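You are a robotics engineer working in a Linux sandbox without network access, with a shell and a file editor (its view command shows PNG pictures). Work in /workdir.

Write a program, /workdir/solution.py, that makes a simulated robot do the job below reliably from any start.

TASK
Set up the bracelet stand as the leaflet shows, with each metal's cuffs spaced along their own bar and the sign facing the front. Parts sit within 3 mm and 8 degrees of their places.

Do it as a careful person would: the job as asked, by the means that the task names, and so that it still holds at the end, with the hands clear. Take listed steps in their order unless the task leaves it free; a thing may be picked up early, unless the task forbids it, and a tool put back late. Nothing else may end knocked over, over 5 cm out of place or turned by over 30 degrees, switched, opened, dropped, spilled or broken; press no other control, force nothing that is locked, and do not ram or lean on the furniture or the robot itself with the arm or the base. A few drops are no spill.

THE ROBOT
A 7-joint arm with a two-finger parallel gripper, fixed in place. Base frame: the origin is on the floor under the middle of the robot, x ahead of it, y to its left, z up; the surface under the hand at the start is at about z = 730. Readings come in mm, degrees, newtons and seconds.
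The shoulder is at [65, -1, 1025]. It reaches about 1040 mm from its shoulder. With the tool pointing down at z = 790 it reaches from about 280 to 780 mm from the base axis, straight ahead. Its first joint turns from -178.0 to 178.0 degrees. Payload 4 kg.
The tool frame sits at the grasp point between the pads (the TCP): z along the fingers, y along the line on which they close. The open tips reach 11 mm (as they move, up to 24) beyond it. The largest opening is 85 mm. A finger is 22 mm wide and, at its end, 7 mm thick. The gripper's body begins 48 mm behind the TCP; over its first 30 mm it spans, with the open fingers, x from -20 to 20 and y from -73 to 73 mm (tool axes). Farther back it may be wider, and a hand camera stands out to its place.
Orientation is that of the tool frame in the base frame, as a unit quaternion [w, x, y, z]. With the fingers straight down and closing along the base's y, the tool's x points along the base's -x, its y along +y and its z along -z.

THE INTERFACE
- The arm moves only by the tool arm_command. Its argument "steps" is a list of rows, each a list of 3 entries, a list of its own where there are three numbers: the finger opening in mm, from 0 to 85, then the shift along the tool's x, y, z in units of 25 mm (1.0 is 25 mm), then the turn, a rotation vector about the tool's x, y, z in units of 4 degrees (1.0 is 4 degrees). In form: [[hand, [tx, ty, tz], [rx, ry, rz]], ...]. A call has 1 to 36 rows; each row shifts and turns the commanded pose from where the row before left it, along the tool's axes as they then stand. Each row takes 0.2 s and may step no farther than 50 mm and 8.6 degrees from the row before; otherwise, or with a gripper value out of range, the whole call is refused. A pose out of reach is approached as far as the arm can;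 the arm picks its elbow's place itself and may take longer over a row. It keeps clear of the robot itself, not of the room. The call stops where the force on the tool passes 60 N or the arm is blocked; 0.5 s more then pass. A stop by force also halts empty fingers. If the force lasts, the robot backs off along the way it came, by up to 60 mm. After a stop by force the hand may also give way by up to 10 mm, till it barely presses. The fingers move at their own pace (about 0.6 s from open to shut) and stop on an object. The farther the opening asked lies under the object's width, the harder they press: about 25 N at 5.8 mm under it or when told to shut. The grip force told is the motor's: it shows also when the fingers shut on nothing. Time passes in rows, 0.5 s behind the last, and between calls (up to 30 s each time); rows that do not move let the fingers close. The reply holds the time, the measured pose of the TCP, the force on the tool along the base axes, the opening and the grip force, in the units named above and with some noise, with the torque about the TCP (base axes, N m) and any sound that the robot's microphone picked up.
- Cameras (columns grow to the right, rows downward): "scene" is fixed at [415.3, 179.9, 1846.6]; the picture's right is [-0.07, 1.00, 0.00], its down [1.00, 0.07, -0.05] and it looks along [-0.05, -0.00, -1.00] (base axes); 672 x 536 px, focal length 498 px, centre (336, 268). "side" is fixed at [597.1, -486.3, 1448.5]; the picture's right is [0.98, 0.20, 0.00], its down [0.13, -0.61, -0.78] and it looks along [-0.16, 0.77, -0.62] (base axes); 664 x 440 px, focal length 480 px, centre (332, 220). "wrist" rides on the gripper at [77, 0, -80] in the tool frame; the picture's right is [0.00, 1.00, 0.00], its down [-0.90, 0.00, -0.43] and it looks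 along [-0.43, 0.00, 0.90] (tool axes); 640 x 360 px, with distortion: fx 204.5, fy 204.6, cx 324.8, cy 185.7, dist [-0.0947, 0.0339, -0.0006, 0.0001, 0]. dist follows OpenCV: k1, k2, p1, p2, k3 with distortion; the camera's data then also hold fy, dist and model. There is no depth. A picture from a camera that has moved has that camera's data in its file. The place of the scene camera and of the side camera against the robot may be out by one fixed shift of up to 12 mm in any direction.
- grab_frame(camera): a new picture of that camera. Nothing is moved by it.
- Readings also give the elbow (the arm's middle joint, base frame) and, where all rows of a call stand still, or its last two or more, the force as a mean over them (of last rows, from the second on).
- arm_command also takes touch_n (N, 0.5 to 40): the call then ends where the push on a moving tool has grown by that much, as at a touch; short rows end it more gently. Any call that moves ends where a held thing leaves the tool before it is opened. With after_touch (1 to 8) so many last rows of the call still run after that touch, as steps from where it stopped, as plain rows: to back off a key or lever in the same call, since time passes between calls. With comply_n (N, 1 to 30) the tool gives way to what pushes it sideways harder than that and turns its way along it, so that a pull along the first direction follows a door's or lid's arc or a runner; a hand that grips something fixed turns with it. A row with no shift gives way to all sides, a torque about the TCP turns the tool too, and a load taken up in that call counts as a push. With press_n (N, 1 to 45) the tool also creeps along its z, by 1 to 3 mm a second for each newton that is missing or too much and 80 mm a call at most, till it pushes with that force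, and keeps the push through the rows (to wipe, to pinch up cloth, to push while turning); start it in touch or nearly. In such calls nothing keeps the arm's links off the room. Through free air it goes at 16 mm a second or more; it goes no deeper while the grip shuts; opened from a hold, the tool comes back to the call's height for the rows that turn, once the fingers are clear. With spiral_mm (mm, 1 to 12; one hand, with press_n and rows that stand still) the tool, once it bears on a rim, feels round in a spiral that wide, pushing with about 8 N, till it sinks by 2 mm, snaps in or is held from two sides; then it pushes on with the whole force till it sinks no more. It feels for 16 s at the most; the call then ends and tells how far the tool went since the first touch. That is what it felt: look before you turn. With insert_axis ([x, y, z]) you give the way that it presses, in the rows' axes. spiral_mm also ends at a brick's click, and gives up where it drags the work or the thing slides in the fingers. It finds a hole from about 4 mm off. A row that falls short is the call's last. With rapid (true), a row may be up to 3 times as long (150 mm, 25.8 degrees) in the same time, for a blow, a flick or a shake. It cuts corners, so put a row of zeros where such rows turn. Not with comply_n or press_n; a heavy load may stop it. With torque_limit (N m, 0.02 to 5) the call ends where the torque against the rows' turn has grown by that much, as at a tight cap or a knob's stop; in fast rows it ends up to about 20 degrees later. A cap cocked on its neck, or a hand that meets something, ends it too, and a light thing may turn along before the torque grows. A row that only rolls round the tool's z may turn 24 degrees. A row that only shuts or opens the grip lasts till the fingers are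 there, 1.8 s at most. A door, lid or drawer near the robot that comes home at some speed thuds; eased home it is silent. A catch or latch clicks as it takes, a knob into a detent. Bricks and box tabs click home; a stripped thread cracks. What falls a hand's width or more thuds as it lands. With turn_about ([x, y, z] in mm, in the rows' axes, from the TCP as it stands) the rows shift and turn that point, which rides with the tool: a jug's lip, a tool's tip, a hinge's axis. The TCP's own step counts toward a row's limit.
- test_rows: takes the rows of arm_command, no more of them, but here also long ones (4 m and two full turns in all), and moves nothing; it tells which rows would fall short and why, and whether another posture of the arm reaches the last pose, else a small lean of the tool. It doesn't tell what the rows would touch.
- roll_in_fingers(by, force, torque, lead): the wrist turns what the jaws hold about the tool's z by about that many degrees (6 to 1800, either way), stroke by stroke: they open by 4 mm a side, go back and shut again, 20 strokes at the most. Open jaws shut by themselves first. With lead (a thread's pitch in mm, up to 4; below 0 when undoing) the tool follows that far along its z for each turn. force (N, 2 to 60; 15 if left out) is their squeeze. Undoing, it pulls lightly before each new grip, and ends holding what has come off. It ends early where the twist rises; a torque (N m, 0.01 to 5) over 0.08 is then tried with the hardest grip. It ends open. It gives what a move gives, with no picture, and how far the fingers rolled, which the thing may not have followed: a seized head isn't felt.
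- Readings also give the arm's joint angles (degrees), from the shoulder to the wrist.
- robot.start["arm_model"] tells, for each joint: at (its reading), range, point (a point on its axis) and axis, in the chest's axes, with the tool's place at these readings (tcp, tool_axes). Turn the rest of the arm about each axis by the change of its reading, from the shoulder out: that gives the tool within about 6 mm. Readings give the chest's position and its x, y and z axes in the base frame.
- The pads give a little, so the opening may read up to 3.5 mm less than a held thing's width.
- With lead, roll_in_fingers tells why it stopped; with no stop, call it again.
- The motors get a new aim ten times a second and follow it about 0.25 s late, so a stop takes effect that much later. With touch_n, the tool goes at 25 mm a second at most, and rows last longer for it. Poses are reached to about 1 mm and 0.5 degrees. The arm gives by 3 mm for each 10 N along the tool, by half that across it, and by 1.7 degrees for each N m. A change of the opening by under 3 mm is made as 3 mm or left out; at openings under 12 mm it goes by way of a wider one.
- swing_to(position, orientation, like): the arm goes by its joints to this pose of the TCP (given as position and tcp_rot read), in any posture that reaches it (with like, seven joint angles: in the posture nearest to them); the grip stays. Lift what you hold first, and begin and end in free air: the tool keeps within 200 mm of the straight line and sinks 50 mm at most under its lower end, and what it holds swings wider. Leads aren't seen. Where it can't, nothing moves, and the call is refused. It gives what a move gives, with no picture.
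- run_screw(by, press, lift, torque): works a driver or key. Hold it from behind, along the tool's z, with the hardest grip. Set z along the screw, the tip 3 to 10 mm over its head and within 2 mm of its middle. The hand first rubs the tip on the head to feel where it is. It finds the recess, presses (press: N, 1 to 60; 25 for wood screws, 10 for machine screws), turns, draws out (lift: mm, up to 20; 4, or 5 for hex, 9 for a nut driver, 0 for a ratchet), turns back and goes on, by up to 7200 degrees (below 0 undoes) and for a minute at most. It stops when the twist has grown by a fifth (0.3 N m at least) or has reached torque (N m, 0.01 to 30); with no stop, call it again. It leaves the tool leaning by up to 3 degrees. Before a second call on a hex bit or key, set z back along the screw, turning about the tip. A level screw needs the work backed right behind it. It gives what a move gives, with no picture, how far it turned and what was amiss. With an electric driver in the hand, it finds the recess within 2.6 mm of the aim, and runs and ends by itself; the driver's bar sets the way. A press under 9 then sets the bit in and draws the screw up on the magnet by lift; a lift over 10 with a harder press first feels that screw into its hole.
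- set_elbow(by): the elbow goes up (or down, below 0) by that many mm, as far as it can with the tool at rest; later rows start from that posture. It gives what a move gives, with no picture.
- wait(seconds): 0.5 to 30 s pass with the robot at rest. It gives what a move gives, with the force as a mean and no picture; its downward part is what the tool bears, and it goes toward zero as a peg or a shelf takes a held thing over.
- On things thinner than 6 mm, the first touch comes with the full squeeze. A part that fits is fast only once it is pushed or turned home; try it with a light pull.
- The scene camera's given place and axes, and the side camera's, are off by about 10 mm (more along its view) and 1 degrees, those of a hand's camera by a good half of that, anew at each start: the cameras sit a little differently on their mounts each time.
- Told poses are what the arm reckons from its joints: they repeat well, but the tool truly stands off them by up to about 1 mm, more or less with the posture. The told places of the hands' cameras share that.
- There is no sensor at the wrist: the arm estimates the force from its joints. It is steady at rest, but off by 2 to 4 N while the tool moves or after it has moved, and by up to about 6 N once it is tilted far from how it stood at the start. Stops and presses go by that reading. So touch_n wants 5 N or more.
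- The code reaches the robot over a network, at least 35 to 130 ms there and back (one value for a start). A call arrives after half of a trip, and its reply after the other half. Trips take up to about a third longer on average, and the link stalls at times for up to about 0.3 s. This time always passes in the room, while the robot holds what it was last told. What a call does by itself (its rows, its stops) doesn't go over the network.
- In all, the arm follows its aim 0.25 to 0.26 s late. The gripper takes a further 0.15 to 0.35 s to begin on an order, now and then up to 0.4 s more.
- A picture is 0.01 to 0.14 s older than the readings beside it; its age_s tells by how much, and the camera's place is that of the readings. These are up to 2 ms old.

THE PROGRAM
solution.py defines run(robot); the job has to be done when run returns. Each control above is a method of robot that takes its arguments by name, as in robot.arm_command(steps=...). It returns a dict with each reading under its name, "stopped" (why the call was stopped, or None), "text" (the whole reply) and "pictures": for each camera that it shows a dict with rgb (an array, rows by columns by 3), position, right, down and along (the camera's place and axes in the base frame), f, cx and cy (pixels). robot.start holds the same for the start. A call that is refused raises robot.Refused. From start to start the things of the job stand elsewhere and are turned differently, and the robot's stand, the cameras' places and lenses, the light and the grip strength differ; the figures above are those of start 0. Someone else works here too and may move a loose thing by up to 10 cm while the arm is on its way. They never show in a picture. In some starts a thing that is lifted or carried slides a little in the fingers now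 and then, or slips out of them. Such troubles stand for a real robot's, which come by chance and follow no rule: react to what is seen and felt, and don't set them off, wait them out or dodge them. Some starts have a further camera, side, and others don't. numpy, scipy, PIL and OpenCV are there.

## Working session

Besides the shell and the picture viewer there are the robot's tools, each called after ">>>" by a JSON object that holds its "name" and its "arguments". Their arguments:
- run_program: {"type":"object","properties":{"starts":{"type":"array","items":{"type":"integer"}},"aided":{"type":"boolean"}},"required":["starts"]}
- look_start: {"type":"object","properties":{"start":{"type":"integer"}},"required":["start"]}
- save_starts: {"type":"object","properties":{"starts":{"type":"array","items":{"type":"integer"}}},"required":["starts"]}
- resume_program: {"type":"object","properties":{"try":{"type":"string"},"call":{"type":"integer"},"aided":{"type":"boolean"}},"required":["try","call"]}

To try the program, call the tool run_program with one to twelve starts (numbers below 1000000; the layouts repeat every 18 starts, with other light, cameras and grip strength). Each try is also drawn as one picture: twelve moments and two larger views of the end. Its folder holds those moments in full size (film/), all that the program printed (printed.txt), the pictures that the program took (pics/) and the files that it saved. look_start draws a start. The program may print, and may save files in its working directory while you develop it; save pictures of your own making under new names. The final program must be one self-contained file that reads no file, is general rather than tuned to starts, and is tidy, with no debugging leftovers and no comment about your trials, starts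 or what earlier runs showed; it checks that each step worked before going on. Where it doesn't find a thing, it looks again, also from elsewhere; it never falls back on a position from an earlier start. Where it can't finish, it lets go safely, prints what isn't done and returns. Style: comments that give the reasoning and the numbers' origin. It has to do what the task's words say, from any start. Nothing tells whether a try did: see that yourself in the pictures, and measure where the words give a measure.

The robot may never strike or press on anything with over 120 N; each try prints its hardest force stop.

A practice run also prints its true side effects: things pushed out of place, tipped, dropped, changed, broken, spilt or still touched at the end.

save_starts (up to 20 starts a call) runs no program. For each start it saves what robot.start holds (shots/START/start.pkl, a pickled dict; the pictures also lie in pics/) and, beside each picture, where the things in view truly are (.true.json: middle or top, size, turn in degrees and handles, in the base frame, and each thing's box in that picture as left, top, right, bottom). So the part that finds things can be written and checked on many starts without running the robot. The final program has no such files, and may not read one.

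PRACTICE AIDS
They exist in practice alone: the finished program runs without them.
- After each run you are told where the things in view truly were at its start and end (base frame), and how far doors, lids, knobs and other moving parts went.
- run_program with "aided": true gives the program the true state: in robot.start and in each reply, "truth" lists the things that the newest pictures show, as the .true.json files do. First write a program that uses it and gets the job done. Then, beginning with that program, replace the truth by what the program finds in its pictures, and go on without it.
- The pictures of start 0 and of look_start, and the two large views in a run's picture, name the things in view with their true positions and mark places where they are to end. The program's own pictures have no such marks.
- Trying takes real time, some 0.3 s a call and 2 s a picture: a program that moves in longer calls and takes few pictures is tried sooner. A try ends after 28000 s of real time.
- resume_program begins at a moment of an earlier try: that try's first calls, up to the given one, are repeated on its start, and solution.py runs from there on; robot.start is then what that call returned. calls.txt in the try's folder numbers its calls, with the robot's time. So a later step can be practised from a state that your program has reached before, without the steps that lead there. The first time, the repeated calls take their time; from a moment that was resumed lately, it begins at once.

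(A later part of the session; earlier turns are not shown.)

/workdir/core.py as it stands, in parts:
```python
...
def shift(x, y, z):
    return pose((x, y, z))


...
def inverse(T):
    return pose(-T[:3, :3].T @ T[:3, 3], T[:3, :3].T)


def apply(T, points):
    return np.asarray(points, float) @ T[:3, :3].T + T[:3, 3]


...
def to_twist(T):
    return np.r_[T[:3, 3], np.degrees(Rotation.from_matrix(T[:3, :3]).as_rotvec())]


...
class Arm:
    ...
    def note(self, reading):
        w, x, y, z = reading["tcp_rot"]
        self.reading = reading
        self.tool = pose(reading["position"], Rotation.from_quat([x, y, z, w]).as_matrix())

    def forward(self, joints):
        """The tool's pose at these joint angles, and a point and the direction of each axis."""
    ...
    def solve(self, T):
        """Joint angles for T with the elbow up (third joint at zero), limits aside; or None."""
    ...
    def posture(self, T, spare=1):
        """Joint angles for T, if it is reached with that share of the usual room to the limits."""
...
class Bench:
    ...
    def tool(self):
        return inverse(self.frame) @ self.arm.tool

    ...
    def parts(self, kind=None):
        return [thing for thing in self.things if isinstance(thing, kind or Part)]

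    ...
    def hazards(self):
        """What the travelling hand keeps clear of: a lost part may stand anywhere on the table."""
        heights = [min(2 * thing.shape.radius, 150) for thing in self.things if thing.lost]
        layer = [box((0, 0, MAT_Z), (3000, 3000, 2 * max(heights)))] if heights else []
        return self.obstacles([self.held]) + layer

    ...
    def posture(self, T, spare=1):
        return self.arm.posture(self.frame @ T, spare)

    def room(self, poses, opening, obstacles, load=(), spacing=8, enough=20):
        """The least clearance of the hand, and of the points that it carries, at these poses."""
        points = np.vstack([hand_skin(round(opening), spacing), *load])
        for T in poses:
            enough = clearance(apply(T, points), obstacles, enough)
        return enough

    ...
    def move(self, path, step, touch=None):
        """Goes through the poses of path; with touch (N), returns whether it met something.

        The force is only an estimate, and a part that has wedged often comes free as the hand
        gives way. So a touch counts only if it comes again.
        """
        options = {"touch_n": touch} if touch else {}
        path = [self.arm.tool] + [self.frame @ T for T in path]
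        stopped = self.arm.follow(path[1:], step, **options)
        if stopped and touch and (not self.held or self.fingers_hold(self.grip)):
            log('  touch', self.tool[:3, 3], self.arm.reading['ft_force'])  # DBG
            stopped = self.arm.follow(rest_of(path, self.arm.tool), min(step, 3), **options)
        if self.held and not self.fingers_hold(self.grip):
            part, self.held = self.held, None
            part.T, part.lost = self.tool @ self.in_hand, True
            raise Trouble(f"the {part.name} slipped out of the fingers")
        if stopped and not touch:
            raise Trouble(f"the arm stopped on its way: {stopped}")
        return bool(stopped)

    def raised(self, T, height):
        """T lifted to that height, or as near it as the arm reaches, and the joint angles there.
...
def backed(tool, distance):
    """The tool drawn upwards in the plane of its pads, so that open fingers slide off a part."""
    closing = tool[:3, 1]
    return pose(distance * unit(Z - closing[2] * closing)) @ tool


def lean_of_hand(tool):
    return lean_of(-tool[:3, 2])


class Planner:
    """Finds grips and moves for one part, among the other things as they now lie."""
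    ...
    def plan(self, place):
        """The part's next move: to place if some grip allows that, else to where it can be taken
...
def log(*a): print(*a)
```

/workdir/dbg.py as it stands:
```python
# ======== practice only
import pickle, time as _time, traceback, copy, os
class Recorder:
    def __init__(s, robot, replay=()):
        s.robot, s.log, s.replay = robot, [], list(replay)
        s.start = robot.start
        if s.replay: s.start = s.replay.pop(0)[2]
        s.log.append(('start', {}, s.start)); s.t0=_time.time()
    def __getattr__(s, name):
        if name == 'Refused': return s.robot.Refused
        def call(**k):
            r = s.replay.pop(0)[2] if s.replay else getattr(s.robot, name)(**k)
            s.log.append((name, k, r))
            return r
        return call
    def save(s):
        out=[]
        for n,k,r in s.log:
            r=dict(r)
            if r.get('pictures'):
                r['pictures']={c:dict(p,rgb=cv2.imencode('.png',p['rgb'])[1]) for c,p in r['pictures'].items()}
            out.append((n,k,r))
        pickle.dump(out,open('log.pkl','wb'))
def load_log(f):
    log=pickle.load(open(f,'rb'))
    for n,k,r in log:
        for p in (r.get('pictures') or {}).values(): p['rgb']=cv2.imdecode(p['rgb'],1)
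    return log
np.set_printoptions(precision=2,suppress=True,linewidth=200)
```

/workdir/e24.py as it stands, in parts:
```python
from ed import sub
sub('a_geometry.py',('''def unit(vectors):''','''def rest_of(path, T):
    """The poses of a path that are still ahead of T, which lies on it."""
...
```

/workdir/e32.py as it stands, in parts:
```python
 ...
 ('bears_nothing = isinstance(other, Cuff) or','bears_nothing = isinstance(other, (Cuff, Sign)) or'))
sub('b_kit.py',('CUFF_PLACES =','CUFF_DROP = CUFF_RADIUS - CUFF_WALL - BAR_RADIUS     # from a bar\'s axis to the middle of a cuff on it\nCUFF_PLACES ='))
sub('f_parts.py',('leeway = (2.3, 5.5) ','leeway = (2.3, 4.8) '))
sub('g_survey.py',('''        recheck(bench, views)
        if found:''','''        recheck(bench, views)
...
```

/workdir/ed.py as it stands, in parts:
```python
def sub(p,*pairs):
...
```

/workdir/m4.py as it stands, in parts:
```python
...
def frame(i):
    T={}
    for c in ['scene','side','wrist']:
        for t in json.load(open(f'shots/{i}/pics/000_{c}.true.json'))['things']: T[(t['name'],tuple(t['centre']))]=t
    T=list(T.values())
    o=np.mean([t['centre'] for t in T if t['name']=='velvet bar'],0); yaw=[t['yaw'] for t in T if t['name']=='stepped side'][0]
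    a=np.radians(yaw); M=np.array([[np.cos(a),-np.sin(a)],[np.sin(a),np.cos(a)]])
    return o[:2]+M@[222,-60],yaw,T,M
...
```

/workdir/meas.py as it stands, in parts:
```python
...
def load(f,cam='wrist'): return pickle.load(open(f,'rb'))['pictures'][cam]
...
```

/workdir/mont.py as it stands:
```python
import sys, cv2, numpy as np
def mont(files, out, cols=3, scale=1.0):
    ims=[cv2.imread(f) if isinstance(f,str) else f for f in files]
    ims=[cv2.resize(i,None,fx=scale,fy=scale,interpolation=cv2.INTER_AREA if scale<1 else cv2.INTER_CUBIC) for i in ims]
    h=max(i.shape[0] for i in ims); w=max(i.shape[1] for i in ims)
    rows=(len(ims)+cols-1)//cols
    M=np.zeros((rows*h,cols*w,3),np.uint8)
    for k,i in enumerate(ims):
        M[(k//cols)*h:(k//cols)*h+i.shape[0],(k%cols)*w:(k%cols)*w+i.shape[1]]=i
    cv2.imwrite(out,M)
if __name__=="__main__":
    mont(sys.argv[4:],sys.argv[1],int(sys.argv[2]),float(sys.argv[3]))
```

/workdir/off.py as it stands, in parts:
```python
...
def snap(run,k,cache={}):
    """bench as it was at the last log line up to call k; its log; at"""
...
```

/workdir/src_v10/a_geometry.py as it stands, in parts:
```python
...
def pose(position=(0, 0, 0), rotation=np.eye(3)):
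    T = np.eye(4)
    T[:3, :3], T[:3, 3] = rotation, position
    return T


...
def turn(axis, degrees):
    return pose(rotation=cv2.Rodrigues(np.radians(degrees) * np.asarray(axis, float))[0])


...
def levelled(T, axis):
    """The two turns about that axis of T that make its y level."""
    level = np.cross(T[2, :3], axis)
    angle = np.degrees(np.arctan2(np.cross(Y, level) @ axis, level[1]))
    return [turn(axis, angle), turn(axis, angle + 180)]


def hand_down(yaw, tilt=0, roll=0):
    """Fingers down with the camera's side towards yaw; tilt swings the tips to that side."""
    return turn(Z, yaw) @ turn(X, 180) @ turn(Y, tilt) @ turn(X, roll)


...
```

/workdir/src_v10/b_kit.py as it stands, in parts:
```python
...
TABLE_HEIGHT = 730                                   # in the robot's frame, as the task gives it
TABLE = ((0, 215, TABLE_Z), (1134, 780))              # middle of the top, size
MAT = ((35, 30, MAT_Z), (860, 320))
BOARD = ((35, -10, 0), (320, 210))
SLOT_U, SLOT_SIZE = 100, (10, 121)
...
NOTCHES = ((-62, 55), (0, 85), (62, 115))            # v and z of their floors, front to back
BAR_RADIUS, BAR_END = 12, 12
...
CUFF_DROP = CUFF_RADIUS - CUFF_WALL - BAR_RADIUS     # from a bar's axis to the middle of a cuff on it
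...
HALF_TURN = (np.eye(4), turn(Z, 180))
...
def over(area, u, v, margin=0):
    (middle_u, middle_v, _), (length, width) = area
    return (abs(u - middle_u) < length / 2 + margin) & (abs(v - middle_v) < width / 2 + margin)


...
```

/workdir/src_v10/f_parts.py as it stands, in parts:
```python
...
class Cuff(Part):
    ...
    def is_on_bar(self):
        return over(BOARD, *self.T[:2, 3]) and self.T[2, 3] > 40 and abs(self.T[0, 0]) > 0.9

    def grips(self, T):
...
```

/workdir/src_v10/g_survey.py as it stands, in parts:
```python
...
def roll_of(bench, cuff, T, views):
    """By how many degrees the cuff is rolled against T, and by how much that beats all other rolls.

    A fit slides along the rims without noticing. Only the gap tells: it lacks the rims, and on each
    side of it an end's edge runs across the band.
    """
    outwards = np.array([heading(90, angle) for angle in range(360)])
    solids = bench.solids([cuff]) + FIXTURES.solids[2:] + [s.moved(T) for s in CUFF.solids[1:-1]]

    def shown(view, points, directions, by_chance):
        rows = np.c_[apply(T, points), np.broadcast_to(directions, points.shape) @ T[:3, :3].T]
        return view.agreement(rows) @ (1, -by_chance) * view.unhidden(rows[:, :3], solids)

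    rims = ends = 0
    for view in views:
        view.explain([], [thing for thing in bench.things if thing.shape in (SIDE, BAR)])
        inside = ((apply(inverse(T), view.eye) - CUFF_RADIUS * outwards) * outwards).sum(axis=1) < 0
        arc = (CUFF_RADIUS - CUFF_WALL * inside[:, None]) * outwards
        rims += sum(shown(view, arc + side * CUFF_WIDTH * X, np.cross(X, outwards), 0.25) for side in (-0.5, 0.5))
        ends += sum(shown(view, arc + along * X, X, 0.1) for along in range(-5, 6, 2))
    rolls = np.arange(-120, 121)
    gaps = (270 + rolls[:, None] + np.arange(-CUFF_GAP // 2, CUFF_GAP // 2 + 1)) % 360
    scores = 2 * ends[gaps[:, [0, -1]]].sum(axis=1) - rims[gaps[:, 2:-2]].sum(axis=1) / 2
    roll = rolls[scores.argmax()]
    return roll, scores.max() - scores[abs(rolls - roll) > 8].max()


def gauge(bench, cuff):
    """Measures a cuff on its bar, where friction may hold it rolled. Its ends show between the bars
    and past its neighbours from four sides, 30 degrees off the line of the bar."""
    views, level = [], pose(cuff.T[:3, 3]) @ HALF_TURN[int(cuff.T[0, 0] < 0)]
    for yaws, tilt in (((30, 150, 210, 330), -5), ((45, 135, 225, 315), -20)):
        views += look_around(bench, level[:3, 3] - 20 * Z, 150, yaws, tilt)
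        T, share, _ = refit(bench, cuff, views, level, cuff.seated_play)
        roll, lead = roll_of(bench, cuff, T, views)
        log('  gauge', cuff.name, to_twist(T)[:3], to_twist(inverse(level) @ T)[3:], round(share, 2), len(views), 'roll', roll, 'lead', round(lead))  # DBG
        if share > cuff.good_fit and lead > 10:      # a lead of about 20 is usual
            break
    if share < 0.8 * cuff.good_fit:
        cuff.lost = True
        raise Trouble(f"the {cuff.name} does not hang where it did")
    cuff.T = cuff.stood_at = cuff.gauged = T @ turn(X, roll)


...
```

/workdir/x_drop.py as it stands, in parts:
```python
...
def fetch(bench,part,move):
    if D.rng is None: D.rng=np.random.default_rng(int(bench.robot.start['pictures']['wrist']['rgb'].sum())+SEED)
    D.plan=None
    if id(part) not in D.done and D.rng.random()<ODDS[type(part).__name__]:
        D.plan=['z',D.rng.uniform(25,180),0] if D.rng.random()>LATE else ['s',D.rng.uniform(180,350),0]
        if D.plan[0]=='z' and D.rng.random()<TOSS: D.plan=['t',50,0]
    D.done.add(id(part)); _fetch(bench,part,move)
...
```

```bash
cd /workdir && cat > e34.py <<'E'
from ed import sub
sub('f_parts.py',
 ('''        return over(BOARD, *self.T[:2, 3]) and self.T[2, 3] > 40 and abs(self.T[0, 0]) > 0.9
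''','''        u, v, z = self.T[:3, 3] + (CUFF_DROP - BAR_END / 2) * Z
        return abs(u) < SLOT_U and np.linalg.norm(np.subtract(NOTCHES, (v, z)), axis=1).min() < 9
'''))
sub('g_survey.py',
 ('rolls = np.arange(-120, 121)','rolls = np.arange(-145, 146)                     # any farther, and it would fall off'),
 ('''    views, level = [], pose(cuff.T[:3, 3]) @ HALF_TURN[int(cuff.T[0, 0] < 0)]
''','''    views, level = [], max((cuff.T @ spin for spin in levelled(cuff.T, X)), key=lambda T: T[2, 2])
'''),
 ('''    if share < 0.8 * cuff.good_fit:
''','''    just_found = cuff.T is not cuff.stood_at
    if share < 0.8 * cuff.good_fit and not just_found:
'''))
sub('a_geometry.py',('def hand_down(yaw, tilt=0, roll=0):','def hand_down(yaw, tilt=0):'),(' @ turn(Y, tilt) @ turn(X, roll)',' @ turn(Y, tilt)'))
sub('b_kit.py',('(1134, 780))              #','(1134, 780))             #'))
E
grep -n "hand_down(" src/*.py | cut -c1-140; python3 e34.py && python3 build.py final && awk '{n=length($0); if(n>110)a++; else if(n>100)b++} END{print a,b,NR}' solution.py; sed -i 's/^ODDS=.*/ODDS=dict(Side=0.0,Bar=0.0,Cuff=0.35,Post=0.3,Ring=0.2,Sign=0.4); LATE=0.8; TOSS=0/; s/uniform(180,350)/uniform(300,650)/' x_drop.py && python3 build.py dbg.py x_drop.py x_run.py
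```

```text
src/a_geometry.py:111:def hand_down(yaw, tilt=0, roll=0):
src/d_arm.py:76:            T = turn(Z, azimuth) @ shift(radius, 0, TABLE_HEIGHT + height) @ hand_down(0, tilt)
src/e_bench.py:71:        T = hand_down(yaw, tilt)
src/f_parts.py:13:    return Grip(frame @ pose(tips) @ hand_down(0, tilt) @ up(-tip_reach(width)), width, width + spare)
src/g_survey.py:258:            eye, T = target + distance * heading(yaw, 25), hand_down(yaw, tilt)
src/h_plan.py:215:            tool = shift(*aim[:2], height + corner) @ hand_down(yaw, tilt) @ up(-tip_reach(0))
12 99 2313
```

```bash
cd /workdir && grep -a "TROUBLE.*slipped" runs/0{09,10,11,12,13,14,15,16,17,26,29,31,37,39}_*/log.txt | sed 's/runs.//; s/.log.txt//; s/slipped out of the fingers//; s/TROUBLE the//' | cut -c1-90
```

```text
014_start19:[74]  side  [-377.27   81.76  145.07] 189.2
014_start26:[200]  aluminium cuff  [335.33 -95.85 162.61] 433.2
014_start30:[361]  copper cuff  [382.67 103.98  86.3 ] 698.3
014_start30:[393]  copper cuff  [352.26 -15.95 129.63] 790.1
015_start34:[172]  bar  [-276.21   85.88   35.26] 424.8
016_start45:[250]  bar  [-277.82   85.54   46.36] 591.5
016_start48:[85]  side  [-329.12   77.71  140.19] 210.5
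026_start101:[418]  sign  [-185.67  -75.5   164.87] 748.0
026_start101:[479]  sign  [-327.22  114.11   95.25] 913.7
026_start101:[511]  sign  [-331.94  129.46  104.65] 1000.5
026_start105:[94]  bar  [-167.13  109.78  161.2 ] 199.6
026_start105:[330]  copper cuff  [287.54 -95.64 161.84] 584.2
026_start105:[632]  sign  [-210.47 -101.28   69.17] 1268.8
029_start107:[157]  bar  [-278.96   84.6   158.89] 335.1
029_start107:[289]  brass cuff  [287.45   4.45  73.74] 579.4
029_start108:[164]  bar  [ 25.7   63.78 182.65] 348.8
029_start111:[408]  post  [ 12.38 161.78  90.61] 730.6
029_start113:[175]  bar  [-277.35   85.45  171.59] 351.6
029_start113:[205]  bar  [-275.31  136.14   63.27] 432.5
031_start120:[140]  bar  [-222.46   85.11  149.43] 304.1
031_start120:[563]  sign  [-209.28 -101.88   66.78] 1066.1
037_start127:[217]  aluminium cuff  [334.68 -95.61  83.05] 453.8
039_start128:[515]  brass ring  [ -8.56 155.44 144.35] 986.8
039_start135:[638]  sign  [-209.46 -102.91   73.31] 1269.7grep: runs/009_*/log.txt: No such file or directory
grep: runs/010_*/log.txt: No such file or directory
```

>>> {"name": "run_program", "arguments": {"starts": [137,138,139,140], "aided": true}}

```text
start 137: the program ran to its end; ended at 1011 s after 473 calls; force stops 0; side effects: none; picture: runs/040_start137/film.png
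truly, at the start (base frame, mm): stepped side middle [441.0, 184.0, 811.0], turned -90.0 degrees; stepped side middle [441.0, 136.0, 811.0], turned -90.0 degrees; velvet bar middle [431.0, 84.0, 751.0], turned 0.0 degrees; velvet bar middle [431.0, 29.0, 751.0], turned 0.0 degrees; velvet bar middle [431.0, -26.0, 751.0], turned 0.0 degrees; copper cuff middle [401.0, -528.0, 776.0], turned -90.0 degrees; copper cuff middle [301.0, -480.0, 776.0], turned -90.0 degrees; copper cuff middle [501.0, -576.0, 776.0], turned -90.0 degrees; brass cuff middle [301.0, -576.0, 776.0], turned -90.0 degrees; brass cuff middle [401.0, -480.0, 776.0], turned -90.0 degrees; brass cuff middle [501.0, -528.0, 776.0], turned -90.0 degrees; aluminium cuff middle [501.0, -480.0, 776.0], turned -90.0 degrees; aluminium cuff middle [401.0, -576.0, 776.0], turned -90.0 degrees; aluminium cuff middle [301.0, -528.0, 776.0], turned -90.0 degrees; shop sign middle [269.0, 44.0, 760.0], turned -90.0 degrees; ring post middle [589.0, 3.0, 767.0], turned 102.0 degrees
truly, at the end (base frame, mm): stepped side middle [365.0, -95.0, 816.0], turned -91.0 degrees; stepped side middle [360.0, -296.0, 816.0], turned -91.0 degrees; velvet bar middle [424.0, -197.0, 878.0], turned -91.0 degrees; velvet bar middle [362.0, -196.0, 848.0], turned -91.0 degrees; velvet bar middle [300.0, -195.0, 818.0], turned -91.0 degrees; copper cuff middle [385.0, -531.0, 776.0], turned -91.0 degrees; copper cuff middle [286.0, -481.0, 776.0], turned -91.0 degrees; copper cuff middle [484.0, -581.0, 776.0], turned -91.0 degrees; brass cuff middle [364.0, -140.0, 835.0], turned -91.0 degrees; brass cuff middle [362.0, -196.0, 835.0], turned -91.0 degrees; brass cuff middle [447.0, 14.0, 765.0], turned -83.0 degrees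; aluminium cuff middle [423.0, -252.0, 865.0], turned -91.0 degrees; aluminium cuff middle [424.0, -197.0, 865.0], turned -91.0 degrees; aluminium cuff middle [425.0, -143.0, 865.0], turned -91.0 degrees; shop sign middle [265.0, 44.0, 760.0], turned -91.0 degrees; ring post middle [589.0, 3.0, 767.0], turned 102.0 degrees
Trouble: the brass cuff slipped out of the fingers.
Trouble: there is no clear way for the hand.
Trouble: there is no clear way for the hand.
Trouble: there is no clear way for the hand.
Trouble: there is no clear way for the hand.
Trouble: there is no clear way for the hand.
Trouble: there is no clear way for the hand.
Trouble: there is no clear way for the hand.
Trouble: there is no clear way for the hand.
Trouble: there is no clear way for the hand.
Trouble: there is no clear way for the hand.
Trouble: there is no clear way for the hand.
Trouble: there is no clear way for the hand.
Trouble: there is no clear way for the hand.
Trouble: there is no clear way for the hand.
Trouble: there is no clear way for the hand.
Trouble: there is no clear way for the hand.
Trouble: there is no clear way for the hand.
Trouble: there is no clear way for the hand.
Trouble: there is no clear way for the hand.
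Trouble: there is no clear way for the hand.
Stopped: the troubles do not end.
Not in place: brass cuff, copper cuff, copper cuff, copper cuff, post, brass ring, silver ring, sign.

start 138: the program ran to its end; ended at 2591 s after 948 calls; force stops 0; side effects: none; picture: runs/040_start138/film.png
truly, at the start (base frame, mm): stepped side middle [441.0, 284.0, 811.0], turned -90.0 degrees; stepped side middle [441.0, 236.0, 811.0], turned -90.0 degrees; velvet bar middle [431.0, 184.0, 751.0], turned 0.0 degrees; velvet bar middle [431.0, 129.0, 751.0], turned 0.0 degrees; velvet bar middle [431.0, 74.0, 751.0], turned 0.0 degrees; copper cuff middle [401.0, -428.0, 776.0], turned -90.0 degrees; copper cuff middle [301.0, -380.0, 776.0], turned -90.0 degrees; copper cuff middle [501.0, -476.0, 776.0], turned -90.0 degrees; brass cuff middle [301.0, -476.0, 776.0], turned -90.0 degrees; brass cuff middle [401.0, -380.0, 776.0], turned -90.0 degrees; brass cuff middle [501.0, -428.0, 776.0], turned -90.0 degrees; aluminium cuff middle [501.0, -380.0, 776.0], turned -90.0 degrees; aluminium cuff middle [401.0, -476.0, 776.0], turned -90.0 degrees; aluminium cuff middle [301.0, -428.0, 776.0], turned -90.0 degrees; shop sign middle [269.0, 144.0, 760.0], turned -90.0 degrees; ring post middle [546.0, -40.0, 776.0], turned -157.0 degrees
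truly, at the end (base frame, mm): stepped side middle [371.0, 7.0, 816.0], turned -90.0 degrees; stepped side middle [371.0, -193.0, 816.0], turned -90.0 degrees; velvet bar middle [433.0, -92.0, 878.0], turned -90.0 degrees; velvet bar middle [371.0, -92.0, 848.0], turned -90.0 degrees; velvet bar middle [309.0, -93.0, 818.0], turned -90.0 degrees; copper cuff middle [401.0, -428.0, 776.0], turned -90.0 degrees; copper cuff middle [301.0, -380.0, 776.0], turned -90.0 degrees; copper cuff middle [501.0, -476.0, 776.0], turned -90.0 degrees; brass cuff middle [346.0, -87.0, 783.0], turned -43.0 degrees; brass cuff middle [401.0, -380.0, 776.0], turned -90.0 degrees; brass cuff middle [501.0, -428.0, 776.0], turned -90.0 degrees; aluminium cuff middle [432.0, -147.0, 865.0], turned -90.0 degrees; aluminium cuff middle [452.0, -55.0, 763.0], turned 55.0 degrees; aluminium cuff middle [432.0, -39.0, 865.0], turned -90.0 degrees; shop sign middle [269.0, 144.0, 760.0], turned -90.0 degrees; ring post middle [546.0, -40.0, 776.0], turned -157.0 degrees
Trouble: the brass cuff slipped out of the fingers.
Stopped: the brass cuff is nowhere to be seen.
Not in place: aluminium cuff, brass cuff, brass cuff, brass cuff, copper cuff, copper cuff, copper cuff, post, brass ring, silver ring, sign.

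start 139: the program ran to its end; ended at 4562 s after 2031 calls; force stops 0; side effects: none; picture: runs/040_start139/film.png
truly, at the start (base frame, mm): stepped side middle [491.0, 384.0, 811.0], turned -90.0 degrees; stepped side middle [491.0, 336.0, 811.0], turned -90.0 degrees; velvet bar middle [481.0, 284.0, 751.0], turned 0.0 degrees; velvet bar middle [481.0, 229.0, 751.0], turned 0.0 degrees; velvet bar middle [481.0, 174.0, 751.0], turned 0.0 degrees; copper cuff middle [451.0, -328.0, 776.0], turned -90.0 degrees; copper cuff middle [351.0, -280.0, 776.0], turned -90.0 degrees; copper cuff middle [551.0, -376.0, 776.0], turned -90.0 degrees; brass cuff middle [351.0, -376.0, 776.0], turned -90.0 degrees; brass cuff middle [451.0, -280.0, 776.0], turned -90.0 degrees; brass cuff middle [551.0, -328.0, 776.0], turned -90.0 degrees; aluminium cuff middle [551.0, -280.0, 776.0], turned -90.0 degrees; aluminium cuff middle [451.0, -376.0, 776.0], turned -90.0 degrees; aluminium cuff middle [351.0, -328.0, 776.0], turned -90.0 degrees; shop sign middle [319.0, 244.0, 760.0], turned -90.0 degrees; ring post middle [585.0, -73.0, 776.0], turned 81.0 degrees
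truly, at the end (base frame, mm): stepped side middle [420.0, 107.0, 816.0], turned -90.0 degrees; stepped side middle [421.0, -93.0, 816.0], turned -90.0 degrees; velvet bar middle [483.0, 7.0, 878.0], turned -90.0 degrees; velvet bar middle [420.0, 6.0, 848.0], turned 90.0 degrees; velvet bar middle [359.0, 7.0, 818.0], turned -90.0 degrees; copper cuff middle [358.0, 6.0, 805.0], turned -90.0 degrees; copper cuff middle [359.0, 62.0, 805.0], turned -90.0 degrees; copper cuff middle [359.0, -48.0, 805.0], turned -90.0 degrees; brass cuff middle [420.0, 62.0, 835.0], turned -90.0 degrees; brass cuff middle [420.0, 7.0, 835.0], turned -90.0 degrees; brass cuff middle [420.0, -48.0, 835.0], turned -90.0 degrees; aluminium cuff middle [483.0, -49.0, 865.0], turned -90.0 degrees; aluminium cuff middle [483.0, 7.0, 865.0], turned -90.0 degrees; aluminium cuff middle [483.0, 64.0, 865.0], turned -90.0 degrees; shop sign middle [319.0, 244.0, 760.0], turned -90.0 degrees; ring post middle [381.0, -153.0, 782.0], turned 90.0 degrees
Trouble: the aluminium cuff slipped out of the fingers.
Trouble: the aluminium cuff is not where it was.
Trouble: the brass cuff slipped out of the fingers.
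Trouble: the fingers met something at the aluminium cuff.
Trouble: the brass ring slipped out of the fingers.
Trouble: the silver ring slipped out of the fingers.
Stopped: the silver ring is nowhere to be seen.
Not in place: silver ring, sign.

start 140: the program ran to its end; ended at 3440 s after 1263 calls; force stops 1, the hardest at 66 N; side effects: none; picture: runs/040_start140/film.png
truly, at the start (base frame, mm): stepped side middle [111.0, 654.0, 811.0], turned -45.0 degrees; stepped side middle [145.0, 620.0, 811.0], turned -45.0 degrees; velvet bar middle [175.0, 576.0, 751.0], turned 45.0 degrees; velvet bar middle [214.0, 537.0, 751.0], turned 45.0 degrees; velvet bar middle [252.0, 499.0, 751.0], turned 45.0 degrees; copper cuff middle [586.0, 122.0, 776.0], turned -45.0 degrees; copper cuff middle [482.0, 86.0, 776.0], turned -45.0 degrees; copper cuff middle [691.0, 159.0, 776.0], turned -45.0 degrees; brass cuff middle [549.0, 18.0, 776.0], turned -45.0 degrees; brass cuff middle [552.0, 156.0, 776.0], turned -45.0 degrees; brass cuff middle [657.0, 193.0, 776.0], turned -45.0 degrees; aluminium cuff middle [623.0, 227.0, 776.0], turned -45.0 degrees; aluminium cuff middle [620.0, 88.0, 776.0], turned -45.0 degrees; aluminium cuff middle [515.0, 52.0, 776.0], turned -45.0 degrees; shop sign middle [88.0, 433.0, 760.0], turned -45.0 degrees; ring post middle [641.0, 345.0, 767.0], turned 140.0 degrees
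truly, at the end (base frame, mm): stepped side middle [253.0, 414.0, 818.0], turned -45.0 degrees; stepped side middle [403.0, 263.0, 816.0], turned -45.0 degrees; velvet bar middle [369.0, 386.0, 814.0], turned 135.0 degrees; velvet bar middle [334.0, 333.0, 836.0], turned 135.0 degrees; velvet bar middle [288.0, 292.0, 820.0], turned 135.0 degrees; copper cuff middle [586.0, 122.0, 776.0], turned -45.0 degrees; copper cuff middle [500.0, 68.0, 777.0], turned -79.0 degrees; copper cuff middle [691.0, 159.0, 776.0], turned -45.0 degrees; brass cuff middle [276.0, 391.0, 812.0], turned 133.0 degrees; brass cuff middle [291.0, 378.0, 815.0], turned -46.0 degrees; brass cuff middle [323.0, 347.0, 821.0], turned -47.0 degrees; aluminium cuff middle [422.0, 334.0, 770.0], turned -65.0 degrees; aluminium cuff middle [419.0, 340.0, 774.0], turned -7.0 degrees; aluminium cuff middle [315.0, 442.0, 842.0], turned -43.0 degrees; shop sign middle [88.0, 433.0, 760.0], turned -45.0 degrees; ring post middle [641.0, 345.0, 767.0], turned 140.0 degrees
Trouble: the aluminium cuff slipped out of the fingers.
Trouble: the brass cuff slipped out of the fingers.
Trouble: the arm stopped on its way: stopped in row 9: the force on the tool passed its limit at 66 N (the readings are from after the stop); the commanded pose is now the measured one.
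Stopped: the side is nowhere to be seen.
Not in place: side, side, bar, bar, aluminium cuff, aluminium cuff, aluminium cuff, brass cuff, brass cuff, brass cuff, copper cuff, copper cuff, copper cuff, post, brass ring, silver ring, sign.
```

```bash
cd /workdir; cat sl.sh; grep -an "DROP" runs/040_*/log.txt | cut -c1-120; k=$(grep -a DROP runs/040_start137/log.txt | head -1 | sed 's/\[\([0-9]*\)\].*/\1/'); ./sl.sh 040_start137 $k 999 170 | uniq | head -50
```

```text
#!/bin/bash
# sl.sh RUN FROM TO : log lines of these calls
awk -F'[][]' -v a=$2 -v b=$3 '$2>=a && $2<=b' runs/$1/log.txt | sed 's/  */ /g; s/np.float64//g' | cut -c1-${4:-170}
runs/040_start138/log.txt:117:[373] DROP brass cuff s 569 [ -2.39  27.84 174.83]
runs/040_start139/log.txt:54:[192] DROP aluminium cuff s 310 [207.65  26.81 171.36]
runs/040_start139/log.txt:149:[509] DROP brass cuff s 576 [  1.74  22.83 184.71]
runs/040_start139/log.txt:454:[1746] DROP brass ring s 324 [ 41.16 115.43 167.36]
runs/040_start139/log.txt:480:[1882] DROP silver ring s 453 [160.01 -39.28  68.52]
runs/040_start140/log.txt:62:[211] DROP aluminium cuff s 527 [ -4.71  66.15 176.86]
runs/040_start140/log.txt:114:[374] DROP brass cuff s 320 [246.9    5.41 182.26]
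runs/040_start140/log.txt:248:[758] DROP copper cuff s 518 [ -2.    34.23 178.71]
```

```bash
cd /workdir && k=$(grep -a DROP runs/040_start140/log.txt | tail -1 | sed 's/\[\([0-9]*\)\].*/\1/'); ./sl.sh 040_start140 $k 9999 170 | grep -v "in hand\|hang\|down" | head -48
```

```text
[758] DROP copper cuff s 518 [ -2. 34.23 178.71]
[762] TROUBLE the arm stopped on its way: stopped in row 9: the force on the tool passed its limit at 66 N (the readings are from after the stop); the commanded pose is n
[779] stock 0.89 [ 0.87 1.09 0.18 0.1 -0.06 -0.04]
[779] still at copper cuff [(312.0, -69.0, 20.0, 0.54)]
[786] confirm copper cuff [313.02 -67.96 18.76 -14.75 -59.58 134.05] 0.84 0.53 3 -0.0
[786] recheck side [100.05 0.24 1.13] 0.45 676
[796] recheck side [100.05 0.24 1.13] 0.36 658
[796] recheck bar [-0.05 0.51 91.54] 0.39 396
[804] recheck bar [-0.05 0.51 91.54] 0.28 435
[804] recheck bar [ -0.18 62.72 121.81] 0.39 211
[811] recheck bar [ -0.18 62.72 121.81] 0.29 438
[811] recheck aluminium cuff [-54.83 61.3 107.1 ] 0.32 203
[819] recheck aluminium cuff [-54.83 61.3 107.1 ] 0.18 260
[819] recheck brass cuff [-54.96 -0.24 76.59] 0.3 207
[828] recheck brass cuff [-54.96 -0.24 76.59] 0.29 266
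[828] recheck brass cuff [ 0.29 0.38 76.71] 0.32 276
[839] recheck brass cuff [ 0.29 0.38 76.71] 0.24 239
[839] recheck aluminium cuff [ 0.31 61.83 106.91] 0.24 207
[847] recheck aluminium cuff [ 0.31 61.83 106.91] 0.17 263
[847] recheck aluminium cuff [ 55.07 61.53 107.18] 0.32 117
[854] recheck aluminium cuff [ 55.07 61.53 107.18] 0.07 261
[854] recheck brass cuff [55.48 0.38 76.9 ] 0.29 333
[864] recheck brass cuff [55.48 0.38 76.9 ] 0.15 264
[872] straighten [23.7, 5.1, -45.7, 126.3, 26.7, 37.4, 121.2]
[877] stock 0.65 [-0.53 -1. 0. -0.06 0.09 0.02]
[877] still at bar [(2.0, 1.0, 86.0, 0.26), (14.0, 24.0, 75.0, 0.1)]
[884] confirm bar [ 7.7 0.66 79.4 90.27 -5.93 5.81] 0.77 0.39 3 -4.0
[884] recheck side [-100.3 0.79 1.27] 0.29 801
[891] recheck side [-100.3 0.79 1.27] 0.33 790
[891] recheck post [216.83 225.82 -14.05] 0.21 155
[907] stock 0.68 [-0.81 0.18 -0.04 0.02 -0.04 0.03]
[907] still at bar [(-10.0, 46.0, 100.0, -0.0)]
[907] still at bar [(-10.0, 45.0, 96.0, -0.04)]
[907] search bar (90, 84) [(-60.0, 273.0, 9.0, 0.39), (-80.0, 288.0, -6.0, 0.35), (-4.0, 285.0, -3.0, 0.35), (-110.0, 287.0, -5.0, 0.22)]
[918] confirm bar [ -54.77 289.33 16.94 -12.79 -109.34 -117.09] 0.37 0.29 3 -3.0
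[929] confirm bar [-76.31 299.99 -19.33 81.33 -2.37 0.38] 0.44 0.33 3 -7.4
[929] search bar (78, 71, 64) [(-4.0, 63.0, 57.0, 0.46), (3.0, 270.0, 15.0, 0.42), (-56.0, 275.0, 9.0, 0.34), (-85.0, 280.0, 2.0, 0.3)]
[940] confirm bar [ -5.29 63.05 57.5 -27.3 -112.57 -111.74] 0.76 0.43 3 0.9
[949] stock 0.76 [ 0.7 0.31 0.17 0.06 0.02 -0.02]
[949] still at side [(106.0, 0.0, 60.0, 0.41), (89.0, 24.0, 70.0, 0.07)]
[959] confirm side [100.76 0.62 1.64 -0.03 4.88 -0.03] 0.85 0.5 3 -8.2
[969] stock 0.76 [ 0.09 -0.6 -0.1 -0.08 0. -0.02]
[969] still at side [(-117.0, 1.0, 62.0, 0.17), (-74.0, 17.0, 84.0, 0.06)]
[969] still at side [(-114.0, 2.0, 64.0, 0.14), (-104.0, -25.0, 85.0, 0.09)]
[969] search side (90, 83, 97, 76, 104) [(-113.0, 1.0, 62.0, 0.12), (-36.0, -145.0, 66.0, 0.09), (-203.0, -179.0, 51.0, 0.07), (-61.0, -145.0, 66.0, 0.06)]
[969] search side (0, 180, 9, 171) [(-51.0, 10.0, -24.0, 0.11), (-61.0, 180.0, 1.0, 0.1), (-21.0, 40.0, 111.0, 0.08), (-105.0, 189.0, -6.0, 0.07)]
[969] search side (17, 163) [(-41.0, 180.0, 1.0, 0.1), (-96.0, 210.0, 1.0, 0.09), (4.0, 150.0, 46.0, 0.08), (-46.0, 150.0, 36.0, 0.08)]
[969] search side (25, 32, 39, 46, 53, 60, 67, 113, 120, 127, 134, 141, 148, 155) [(-67.0, 216.0, 38.0, 0.17), (-161.0, 215.0, 51.0, 0.15), (-91.0, 210.0, 36.0, 0.14), (-
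```

```bash
cd /workdir && ./sl.sh 040_start140 745 762 200; cat > t72.py <<'E'
import pickle,sys,numpy as np
from core import *
np.set_printoptions(precision=1,suppress=True,linewidth=200)
run=sys.argv[1]; a,z=int(sys.argv[2]),int(sys.argv[3])
lg=pickle.load(open(f'runs/{run}/log.pkl','rb')); S=pickle.load(open(f'runs/{run}/snaps.pkl','rb')); F=inverse(S[min(S)]['surveyed'])
for k in range(a,min(z+1,len(lg))):
    n,kw,r=lg[k]
    if 'position' in r: print(k,n[:5],len(kw.get('steps',[])),kw['steps'][0][0] if 'steps' in kw else '',kw.get('touch_n',''),r['clock'],apply(F,r['position']),'w',r['gripper_width'],r['gripper_force'],r['ft_force'],np.round(r['joint angles']).astype(int),(r['stopped'] or '')[:70],[l[:80] for l in r['text'].split('\n') if 'sound' in l or 'heard' in l])
    else: print(k,n)
E
python3 t72.py 040_start140 750 764
```

```text
[746] gauge brass cuff [55.48 0.38 76.9 ] [ 0. 0.09 -0.5 ] 0.68 4 roll 2 lead 31
[746] plan copper cuff 3.9 4.1 1 [-210. 30. 6.27 0. 0. 180. ]
[750] copper cuff at [290.1 -70.06 18.75 3.27 -1.55 -33.48] moved [ 0.47 1.46 0.17 -0.12 -0.34 -1.4 ] 0.55
[752] down False [-0.49 0.24 0.65 -0.02 -0.31 -0.21] [1.7, 0.2, -0.5] [-7.9, 48.2, 17.9, 115.0, -66.0, 59.2, 4.7]
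[754] in hand [-0.41 -0.11 -0.58 0.08 1.31 0.03] 0.31 35 0.0
[756] in hand [-0.01 0.04 0.01 -0.01 -0.86 -0.03] 0.5 34 0.0
[758] DROP copper cuff s 518 [ -2. 34.23 178.71]
[762] TROUBLE the arm stopped on its way: stopped in row 9: the force on the tool passed its limit at 66 N (the readings are from after the stop); the commanded pose is now the measured one [-122.27 6
750 grab_frame
751 arm_c 5 16.1 8 1814.2 [ 288.6 -105.3   28.7] w 15.7 0.1 [2.0, -0.3, 1.0] [ -8  47  18 116 -66  60   4]  []
752 arm_c 2 16.1 8 1815.1 [ 288.5 -103.1   20.7] w 16.1 0.1 [1.7, 0.2, -0.5] [ -8  48  18 115 -66  59   5]  []
753 arm_c 1 0.0  1816.5 [ 289.  -103.1   21.1] w 0.0 17.8 [1.6, -0.1, -1.2] [ -8  48  18 115 -66  59   5]  []
754 grab_frame
755 arm_c 6 0.0 7 1819.9 [ 289.2 -103.3   83.2] w 0.0 18.0 [1.6, 0.5, -3.2] [ -6  40  20 114 -59  63  -5]  []
756 grab_frame
757 arm_c 7 0.0  1822.5 [ 289.2 -103.3  218. ] w 0.0 18.1 [2.4, 1.1, -3.6] [ -3  24  24 107 -48  76 -24]  []
758 arm_c 24 0.0  1828.0 [ 15.7  60.6 188. ] w 0.0 17.5 [0.6, -1.8, 0.7] [49 47 -3 58  4 98 23]  []
759 arm_c 1 9.1  1829.0 [ 15.7  60.5 188. ] w 10.1 0.0 [0.6, -1.9, 0.6] [49 47 -3 58  4 98 23]  []
760 arm_c 2 9.1  1830.0 [ 15.7  60.5 188. ] w 10.1 0.1 [0.6, -1.9, 0.6] [49 47 -3 58  4 98 23]  []
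761 arm_c 1 0.0  1831.1 [ 15.7  60.5 188. ] w 0.0 18.3 [0.8, -1.8, 0.7] [49 47 -3 58  4 98 23]  []
762 arm_c 12 0.0  1833.4 [-122.6   60.4  161.9] w 0.0 17.9 [-2.1, 2.2, -0.1] [ 72  59  -5  44  21 109  36] stopped in row 9: the force on the tool passed its limit at 66 N (the  []
763 arm_c 3 0.0  1834.7 [-120.3   60.8  200.4] w 0.0 17.8 [1.4, 0.0, -0.7] [ 72  58  -5  40  21 113  38]  []
764 arm_c 29 0.0  1841.1 [ 289.1 -103.9  202.8] w 0.0 17.7 [2.6, 0.1, -0.9] [ -4  25  23 109 -49  74 -22]  []
```

```bash
cd /workdir && k=$(grep -a "slipped" runs/040_start137/log.txt | head -1 | sed 's/\[\([0-9]*\)\].*/\1/'); ./sl.sh 040_start137 $((k-14)) 999 170 | uniq | head -40;
```

```text
[395] gauge brass cuff [ 0.52 0.44 76.41] [-0. -1.11 0.65] 0.71 4 roll 1 lead 25
[395] plan brass cuff 4.5 13 1 [55. 0. 75.8 0. 0. 0. ]
[399] brass cuff at [335.11 130.11 17.19 0.13 -0.2 0.12] moved [ 0.26 -0.07 0. -0. -0.39 0.1 ] 1.0
[401] down False [-0.04 0.59 -0.36 0.28 0.13 -0.21] [-0.2, -1.4, 1.9] [-49.3, 63.7, 8.1, 47.2, -8.0, 69.5, 56.2]
[403] in hand [-0.03 0.02 -0.94 0.13 -1.47 -0.17] 0.92 48 12.8
[405] in hand [ 0.04 -0.02 5. 0.03 -7.73 -0.05] 0.3 44 12.8
[405] in hand [ -1.1 0.07 8.8 -0.02 -10.43 0.11] 0.47 43 12.8
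[405] in hand [-0.26 -0.05 17.51 -0.03 -1.34 0.06] 0.58 43 12.8
[405] slid [-0.23 -0.06 18.45 -0.16 0.13 0.24]
[406] TROUBLE the brass cuff slipped out of the fingers [339.16 108.86 240.5 ] 778.4
[418] stock 0.88 [ 2.39 -8.63 -0.38 0.01 -0.04 -1.25]
[418] still at brass cuff [(356.0, 151.0, 8.0, 0.04), (346.0, 123.0, 39.0, 0.02)]
[418] search brass cuff (0, 90, 76) []
[418] search brass cuff (15, 30, 45, 60) []
[441] search brass cuff (0, 90, 76) [(261.0, 104.0, 9.0, 0.52), (571.0, 248.0, 7.0, 0.21), (578.0, 222.0, -5.0, 0.18), (566.0, 199.0, 2.0, 0.15)]
[452] confirm brass cuff [260.43 104.9 10.25 168.79 11.66 1.11] 0.73 0.44 3 -0.7
[452] plan brass cuff 4.7 13 3 [-210.06 80.41 10.25 168.79 11.66 1.11]
[455] brass cuff at [260.63 104.53 10.23 169.42 11.58 0.51] moved [ 0.15 0.38 0.09 0.65 -0.36 0.04] 0.84
[457] down False [ 0.16 0.43 -1.07 0.18 0.02 -0.26] [-0.3, -0.5, 2.5] [-58.5, 50.3, -4.8, 78.2, -7.2, 47.5, 67.2]
[459] in hand [ 0.11 0.01 -0.42 0.09 0.38 -0.07] 0.8 56 12.8
[461] in hand [ 0.17 -0.03 -0.69 0.06 0.65 -0.15] 0.83 64 12.8
[465] in hand [ 0.09 -0.02 -0.39 0.02 -0.25 -0.14] 0.83 64 12.8
[467] seat 0 False [-1.08 0.65 0.23] [-2.5, -1.7, 4.1] [-2.0, 28.5, -3.6, 131.2, 4.7, 11.2, 1.0]
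[470] inspect brass cuff [-1.27 -0.67 0.08 -0. 0.09 -0.7 ] 0.86 74 0.86 []
[470] plan brass cuff 1.7 4.1 1 [-337.79 260. -20.5 -127.28 -0. 127.28]
[470] TROUBLE there is no clear way for the hand [-207.1 53.01 100.1 ] 977.1
[470] plan brass cuff 1.7 4.1 1 [-337.79 260. -20.5 -127.28 -0. 127.28]
[470] TROUBLE there is no clear way for the hand [-207.1 53.01 100.1 ] 977.1
[470] plan brass cuff 1.7 4.1 1 [-337.79 260. -20.5 -127.28 -0. 127.28]
[470] TROUBLE there is no clear way for the hand [-207.1 53.01 100.1 ] 977.1
[470] plan brass cuff 1.7 4.1 1 [-337.79 260. -20.5 -127.28 -0. 127.28]
[470] TROUBLE there is no clear way for the hand [-207.1 53.01 100.1 ] 977.1
[470] plan brass cuff 1.7 4.1 1 [-337.79 260. -20.5 -127.28 -0. 127.28]
[470] TROUBLE there is no clear way for the hand [-207.1 53.01 100.1 ] 977.1
[470] plan brass cuff 1.7 4.1 1 [-337.79 260. -20.5 -127.28 -0. 127.28]
[470] TROUBLE there is no clear way for the hand [-207.1 53.01 100.1 ] 977.1
[470] plan brass cuff 1.7 4.1 1 [-337.79 260. -20.5 -127.28 -0. 127.28]
[470] TROUBLE there is no clear way for the hand [-207.1 53.01 100.1 ] 977.1
[470] plan brass cuff 1.7 4.1 1 [-337.79 260. -20.5 -127.28 -0. 127.28]
[470] TROUBLE there is no clear way for the hand [-207.1 53.01 100.1 ] 977.1
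```

```bash
cd /workdir && for f in $(grep -al "plan .*cuff [-0-9.]* 4.1 " runs/*/log.txt); do echo $f; grep -a -A4 "plan .*cuff [-0-9.]* 4.1 " $f | grep -a "in hand\|TROUBLE the f" | awk '{printf "%s/%s ", $NF, $(NF-2)}'; echo; done 2>&1 | cut -c1-200; cat > t73.py <<'E'
from off import *
b,lg,at=snap('040_start137',470)
r=next(r for n,k,r in lg[:471][::-1] if 'position' in r); b.arm.note(r)
c=min(b.parts(Cuff),key=lambda c:c.T[0,3])
t=time.time(); m=Planner(b,c).plan(shift(55,0,75.8)); print(time.time()-t,m.room,m.grip.width,to_twist(m.place))
goal=backed(c.T@m.grip.T,c.overlook); print('tool',b.tool[:3,3],lean_of_hand(b.tool),b.arm.solve(b.frame@b.tool),r['joint angles']); print('goal',goal[:3,3],lean_of_hand(goal),b.posture(goal))
ob=b.hazards()
for h in range(int(min(b.tool[2,3],goal[2,3])),420,45):
    (A,ja),(B,jb)=b.raised(b.tool,h),b.raised(goal,h)
    ac=[inverse(b.frame)@b.arm.forward(j)[0] for j in np.linspace(ja,jb,20)] if ja is not None and jb is not None else []
    print(h,A[:3,3],B[:3,3],ja,jb,b.room([A],25,ob),b.room([B],25,ob),b.room(ac,25,ob))
E
OMP_NUM_THREADS=1 python3 t73.py
```

```text
runs/021_start13/log.txt
3.1/0.77 3.1/0.62 3.6/0.48 3.6/0.37 3.9/0.51 3.9/0.35 
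runs/022_start1/log.txt
3.5/0.5 3.5/0.54 3.5/0.34 3.5/0.27 
runs/022_start7/log.txt
4.3/0.33 4.3/0.39 0.0/0.09 954.0/25.11 
runs/022_start9/log.txt
4.0/0.86 4.0/0.92 3.6/0.54 3.6/0.55 
runs/026_start105/log.txt

runs/040_start137/log.txt

runs/040_start139/log.txt
3.6/0.39 3.6/0.44 4.0/0.44 4.0/0.36 2989.8/129.8 
runs/040_start140/log.txt
3.8/0.77 3.8/0.45 3.8/0.76 3.8/0.43 4.5/0.74 4.5/0.62 0.0/0.31 0.0/0.5 
18.352652549743652 1.967116507027122 4.1 [-337.79  260.    -20.5  -127.28   -0.    127.28]
tool [-207.09   52.73  100.13] 9.382251520743653 [  0.59  18.6    0.   127.61  -2.14  24.44   7.71] [-4.2, 18.9, -6.1, 127.4, 3.0, 24.5, 2.4]
goal [-234.62  106.16   78.73] 50.968182783057145 [  35.17   48.98    0.    100.49   46.27   69.69 -150.8 ]
78 [-207.09   52.73  100.13] [-234.62  106.16   78.73] [  0.59  18.6    0.   127.61  -2.14  24.44   7.71] [  35.17   48.98    0.    100.49   46.27   69.69 -150.8 ] 20 2.84775651584323 -0.09267761859286983
123 [-207.09   52.73  123.  ] [-234.62  106.16  123.  ] [  0.6   15.46   0.   125.77  -1.8   29.41   7.31] [  35.18   43.86    0.     99.95   44.92   73.66 -146.55] 20 2.84775651584323 2.849641878075772
168 [-207.09   52.73  168.  ] [-234.62  106.16  168.  ] [  0.61  10.12   0.   121.49  -1.4   39.02   6.82] [  35.19   39.05    0.     98.53   43.82   78.12 -142.06] 20 2.84775651584323 2.84914918743425
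213 [-207.09   52.73  213.  ] [-234.62  106.16  213.  ] [  0.63   5.91   0.   116.42  -1.18  48.31   6.5 ] [  35.2    34.73    0.     96.23   43.05   82.93 -137.45] 20 2.84775651584323 2.848809507733108
258 [-207.09   52.73  258.  ] [-234.62  106.16  258.  ] [  0.64   2.78   0.   110.62  -1.05  57.23   6.27] [  35.21   30.99    0.     93.05   42.67   88.01 -132.74] 20 2.84775651584323 2.848579919918734
303 [-207.09   52.73  303.  ] [-234.62  106.16  303.  ] [  0.66   0.67   0.   104.13  -0.96  65.82   6.08] [  35.22   27.88    0.     89.01   42.72   93.27 -127.89] 20 2.84775651584323 2.848601395795413
348 [-207.09   52.73  348.  ] [-234.62  106.16  348.  ] [ 0.67 -0.48  0.   96.93 -0.91 74.18  5.92] [  35.23   25.45    0.     84.09   43.24   98.66 -122.86] 20 2.84775651584323 2.850000040807572
393 [-207.09   52.73  393.  ] [-234.62  106.16  393.  ] [ 0.69 -0.74  0.   88.97 -0.88 82.39  5.78] [  35.24   23.77    0.     78.22   44.29  104.13 -117.54] 20 2.84775651584323 2.8479436971872474
```

```bash
cd /workdir && ./sl.sh 040_start139 1860 9999 190 | head -32; ls runs/040_start139/film | tr '\n' ' '
```

```text
[1862] in hand [-0.2 0.15 -0.41 -0.04 0.01 0. ] 0.67 64 21.6
[1864] seat 0 False [-1.4 -0.53 -0.25] [-1.2, -0.2, 3.0] [-27.1, 44.9, 5.9, 97.6, -10.4, 63.7, -6.0]
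[1867] inspect brass ring [ 0.09 0.08 -0.61 -0.22 0.06 0. ] 0.42 40 0.42 []
[1867] plan silver ring 4.7 22 1 [160. -40. 23.1 0. 0. 30. ]
[1871] silver ring at [ 42.16 241.61 -22.62 0.06 0.05 2. ] moved [ 0.4 0.43 -0.04 0. 0.01 0. ] 0.65
[1873] down False [ 0.09 0.11 0.18 0.17 -0.04 0.17] [0.2, -1.8, 1.1] [5.2, 57.3, 17.7, 71.2, -18.5, 54.1, -72.6]
[1875] in hand [-0.01 0.04 0.14 -0.02 -0.07 0. ] 0.72 68 22.1
[1877] in hand [ 0. 0.11 -0.62 -0.06 -0.09 -0. ] 0.61 66 22.1
[1881] in hand [-0.01 -0.03 -0.14 0.02 -0.07 0. ] 0.6 68 22.1
[1882] DROP silver ring s 453 [160.01 -39.28 68.52]
[1885] TROUBLE the silver ring slipped out of the fingers [159.98 -39.36 89.87] 4224.4
[1895] stock 0.86 [-0.3 -0.15 -0.25 0.03 0. 0.06]
[1895] still at silver ring [(19.0, 264.0, -18.0, 0.09), (42.0, 241.0, -23.0, -0.0)]
[1895] still at silver ring [(158.0, -42.0, 23.0, 0.06), (142.0, -41.0, 44.0, 0.06)]
[1895] search silver ring (0,) []
[1895] search silver ring (35, 60, 90) [(205.0, -42.0, -9.0, 0.07)]
[1897] on post [0.19 0.23] [0.18 0.28] 1
[1901] on post [0.18 0.2 ] [0.17 0.25] 2
[1928] search silver ring (0,) [(435.0, 384.0, -22.0, 0.17), (412.0, 362.0, -0.0, 0.11), (239.0, 285.0, -2.0, 0.11), (188.0, 88.0, -19.0, 0.1)]
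[1928] search silver ring (35, 60, 90) [(12.0, -90.0, 81.0, 0.26), (313.0, 126.0, -13.0, 0.24), (341.0, 127.0, -15.0, 0.19), (367.0, 27.0, -9.0, 0.17)]
[1935] confirm silver ring [ 10.84 -89.93 80.86 87.41 28.07 -119.65] 0.23 -0.01 3 3.9
[1947] confirm silver ring [299.25 141.36 -6.65 51.82 51.62 -78.91] 0.04 0.02 3 -0.4
[1960] confirm silver ring [341.43 127.57 -7.45 -72.89 66.87 72.84] 0.08 0.04 3 -0.4
[1972] confirm silver ring [369.07 25.87 -6.66 58.18 53.02 -78.47] 0.13 0.03 3 -0.4
[1993] search silver ring (0,) [(356.0, 370.0, -1.0, 0.18), (245.0, 292.0, -2.0, 0.16), (226.0, 292.0, 5.0, 0.13), (187.0, 84.0, -21.0, 0.06)]
[1993] search silver ring (35, 60, 90) [(255.0, 292.0, -15.0, 0.14), (200.0, -56.0, -18.0, 0.13), (-82.0, 100.0, -19.0, 0.11), (205.0, 32.0, -6.0, 0.11)]
[2004] confirm silver ring [350.47 366.93 5.05 -38.6 23.18 95.83] 0.15 0.17 3 -2.2
[2016] confirm silver ring [ 254.55 308.74 -14.6 100.33 0.68 -149.42] 0.35 0.02 3 0.4
[2028] confirm silver ring [245.73 298.58 -9.53 19.56 88.06 -19.66] 0.31 0.06 3 -2.9
00_0s.png 01_78s.png 02_214s.png 03_344s.png 04_730s.png 05_1129s.png 06_1549s.png 07_1913s.png 08_2610s.png 09_3208s.png 10_4167s.png 11_4562s.png 
```

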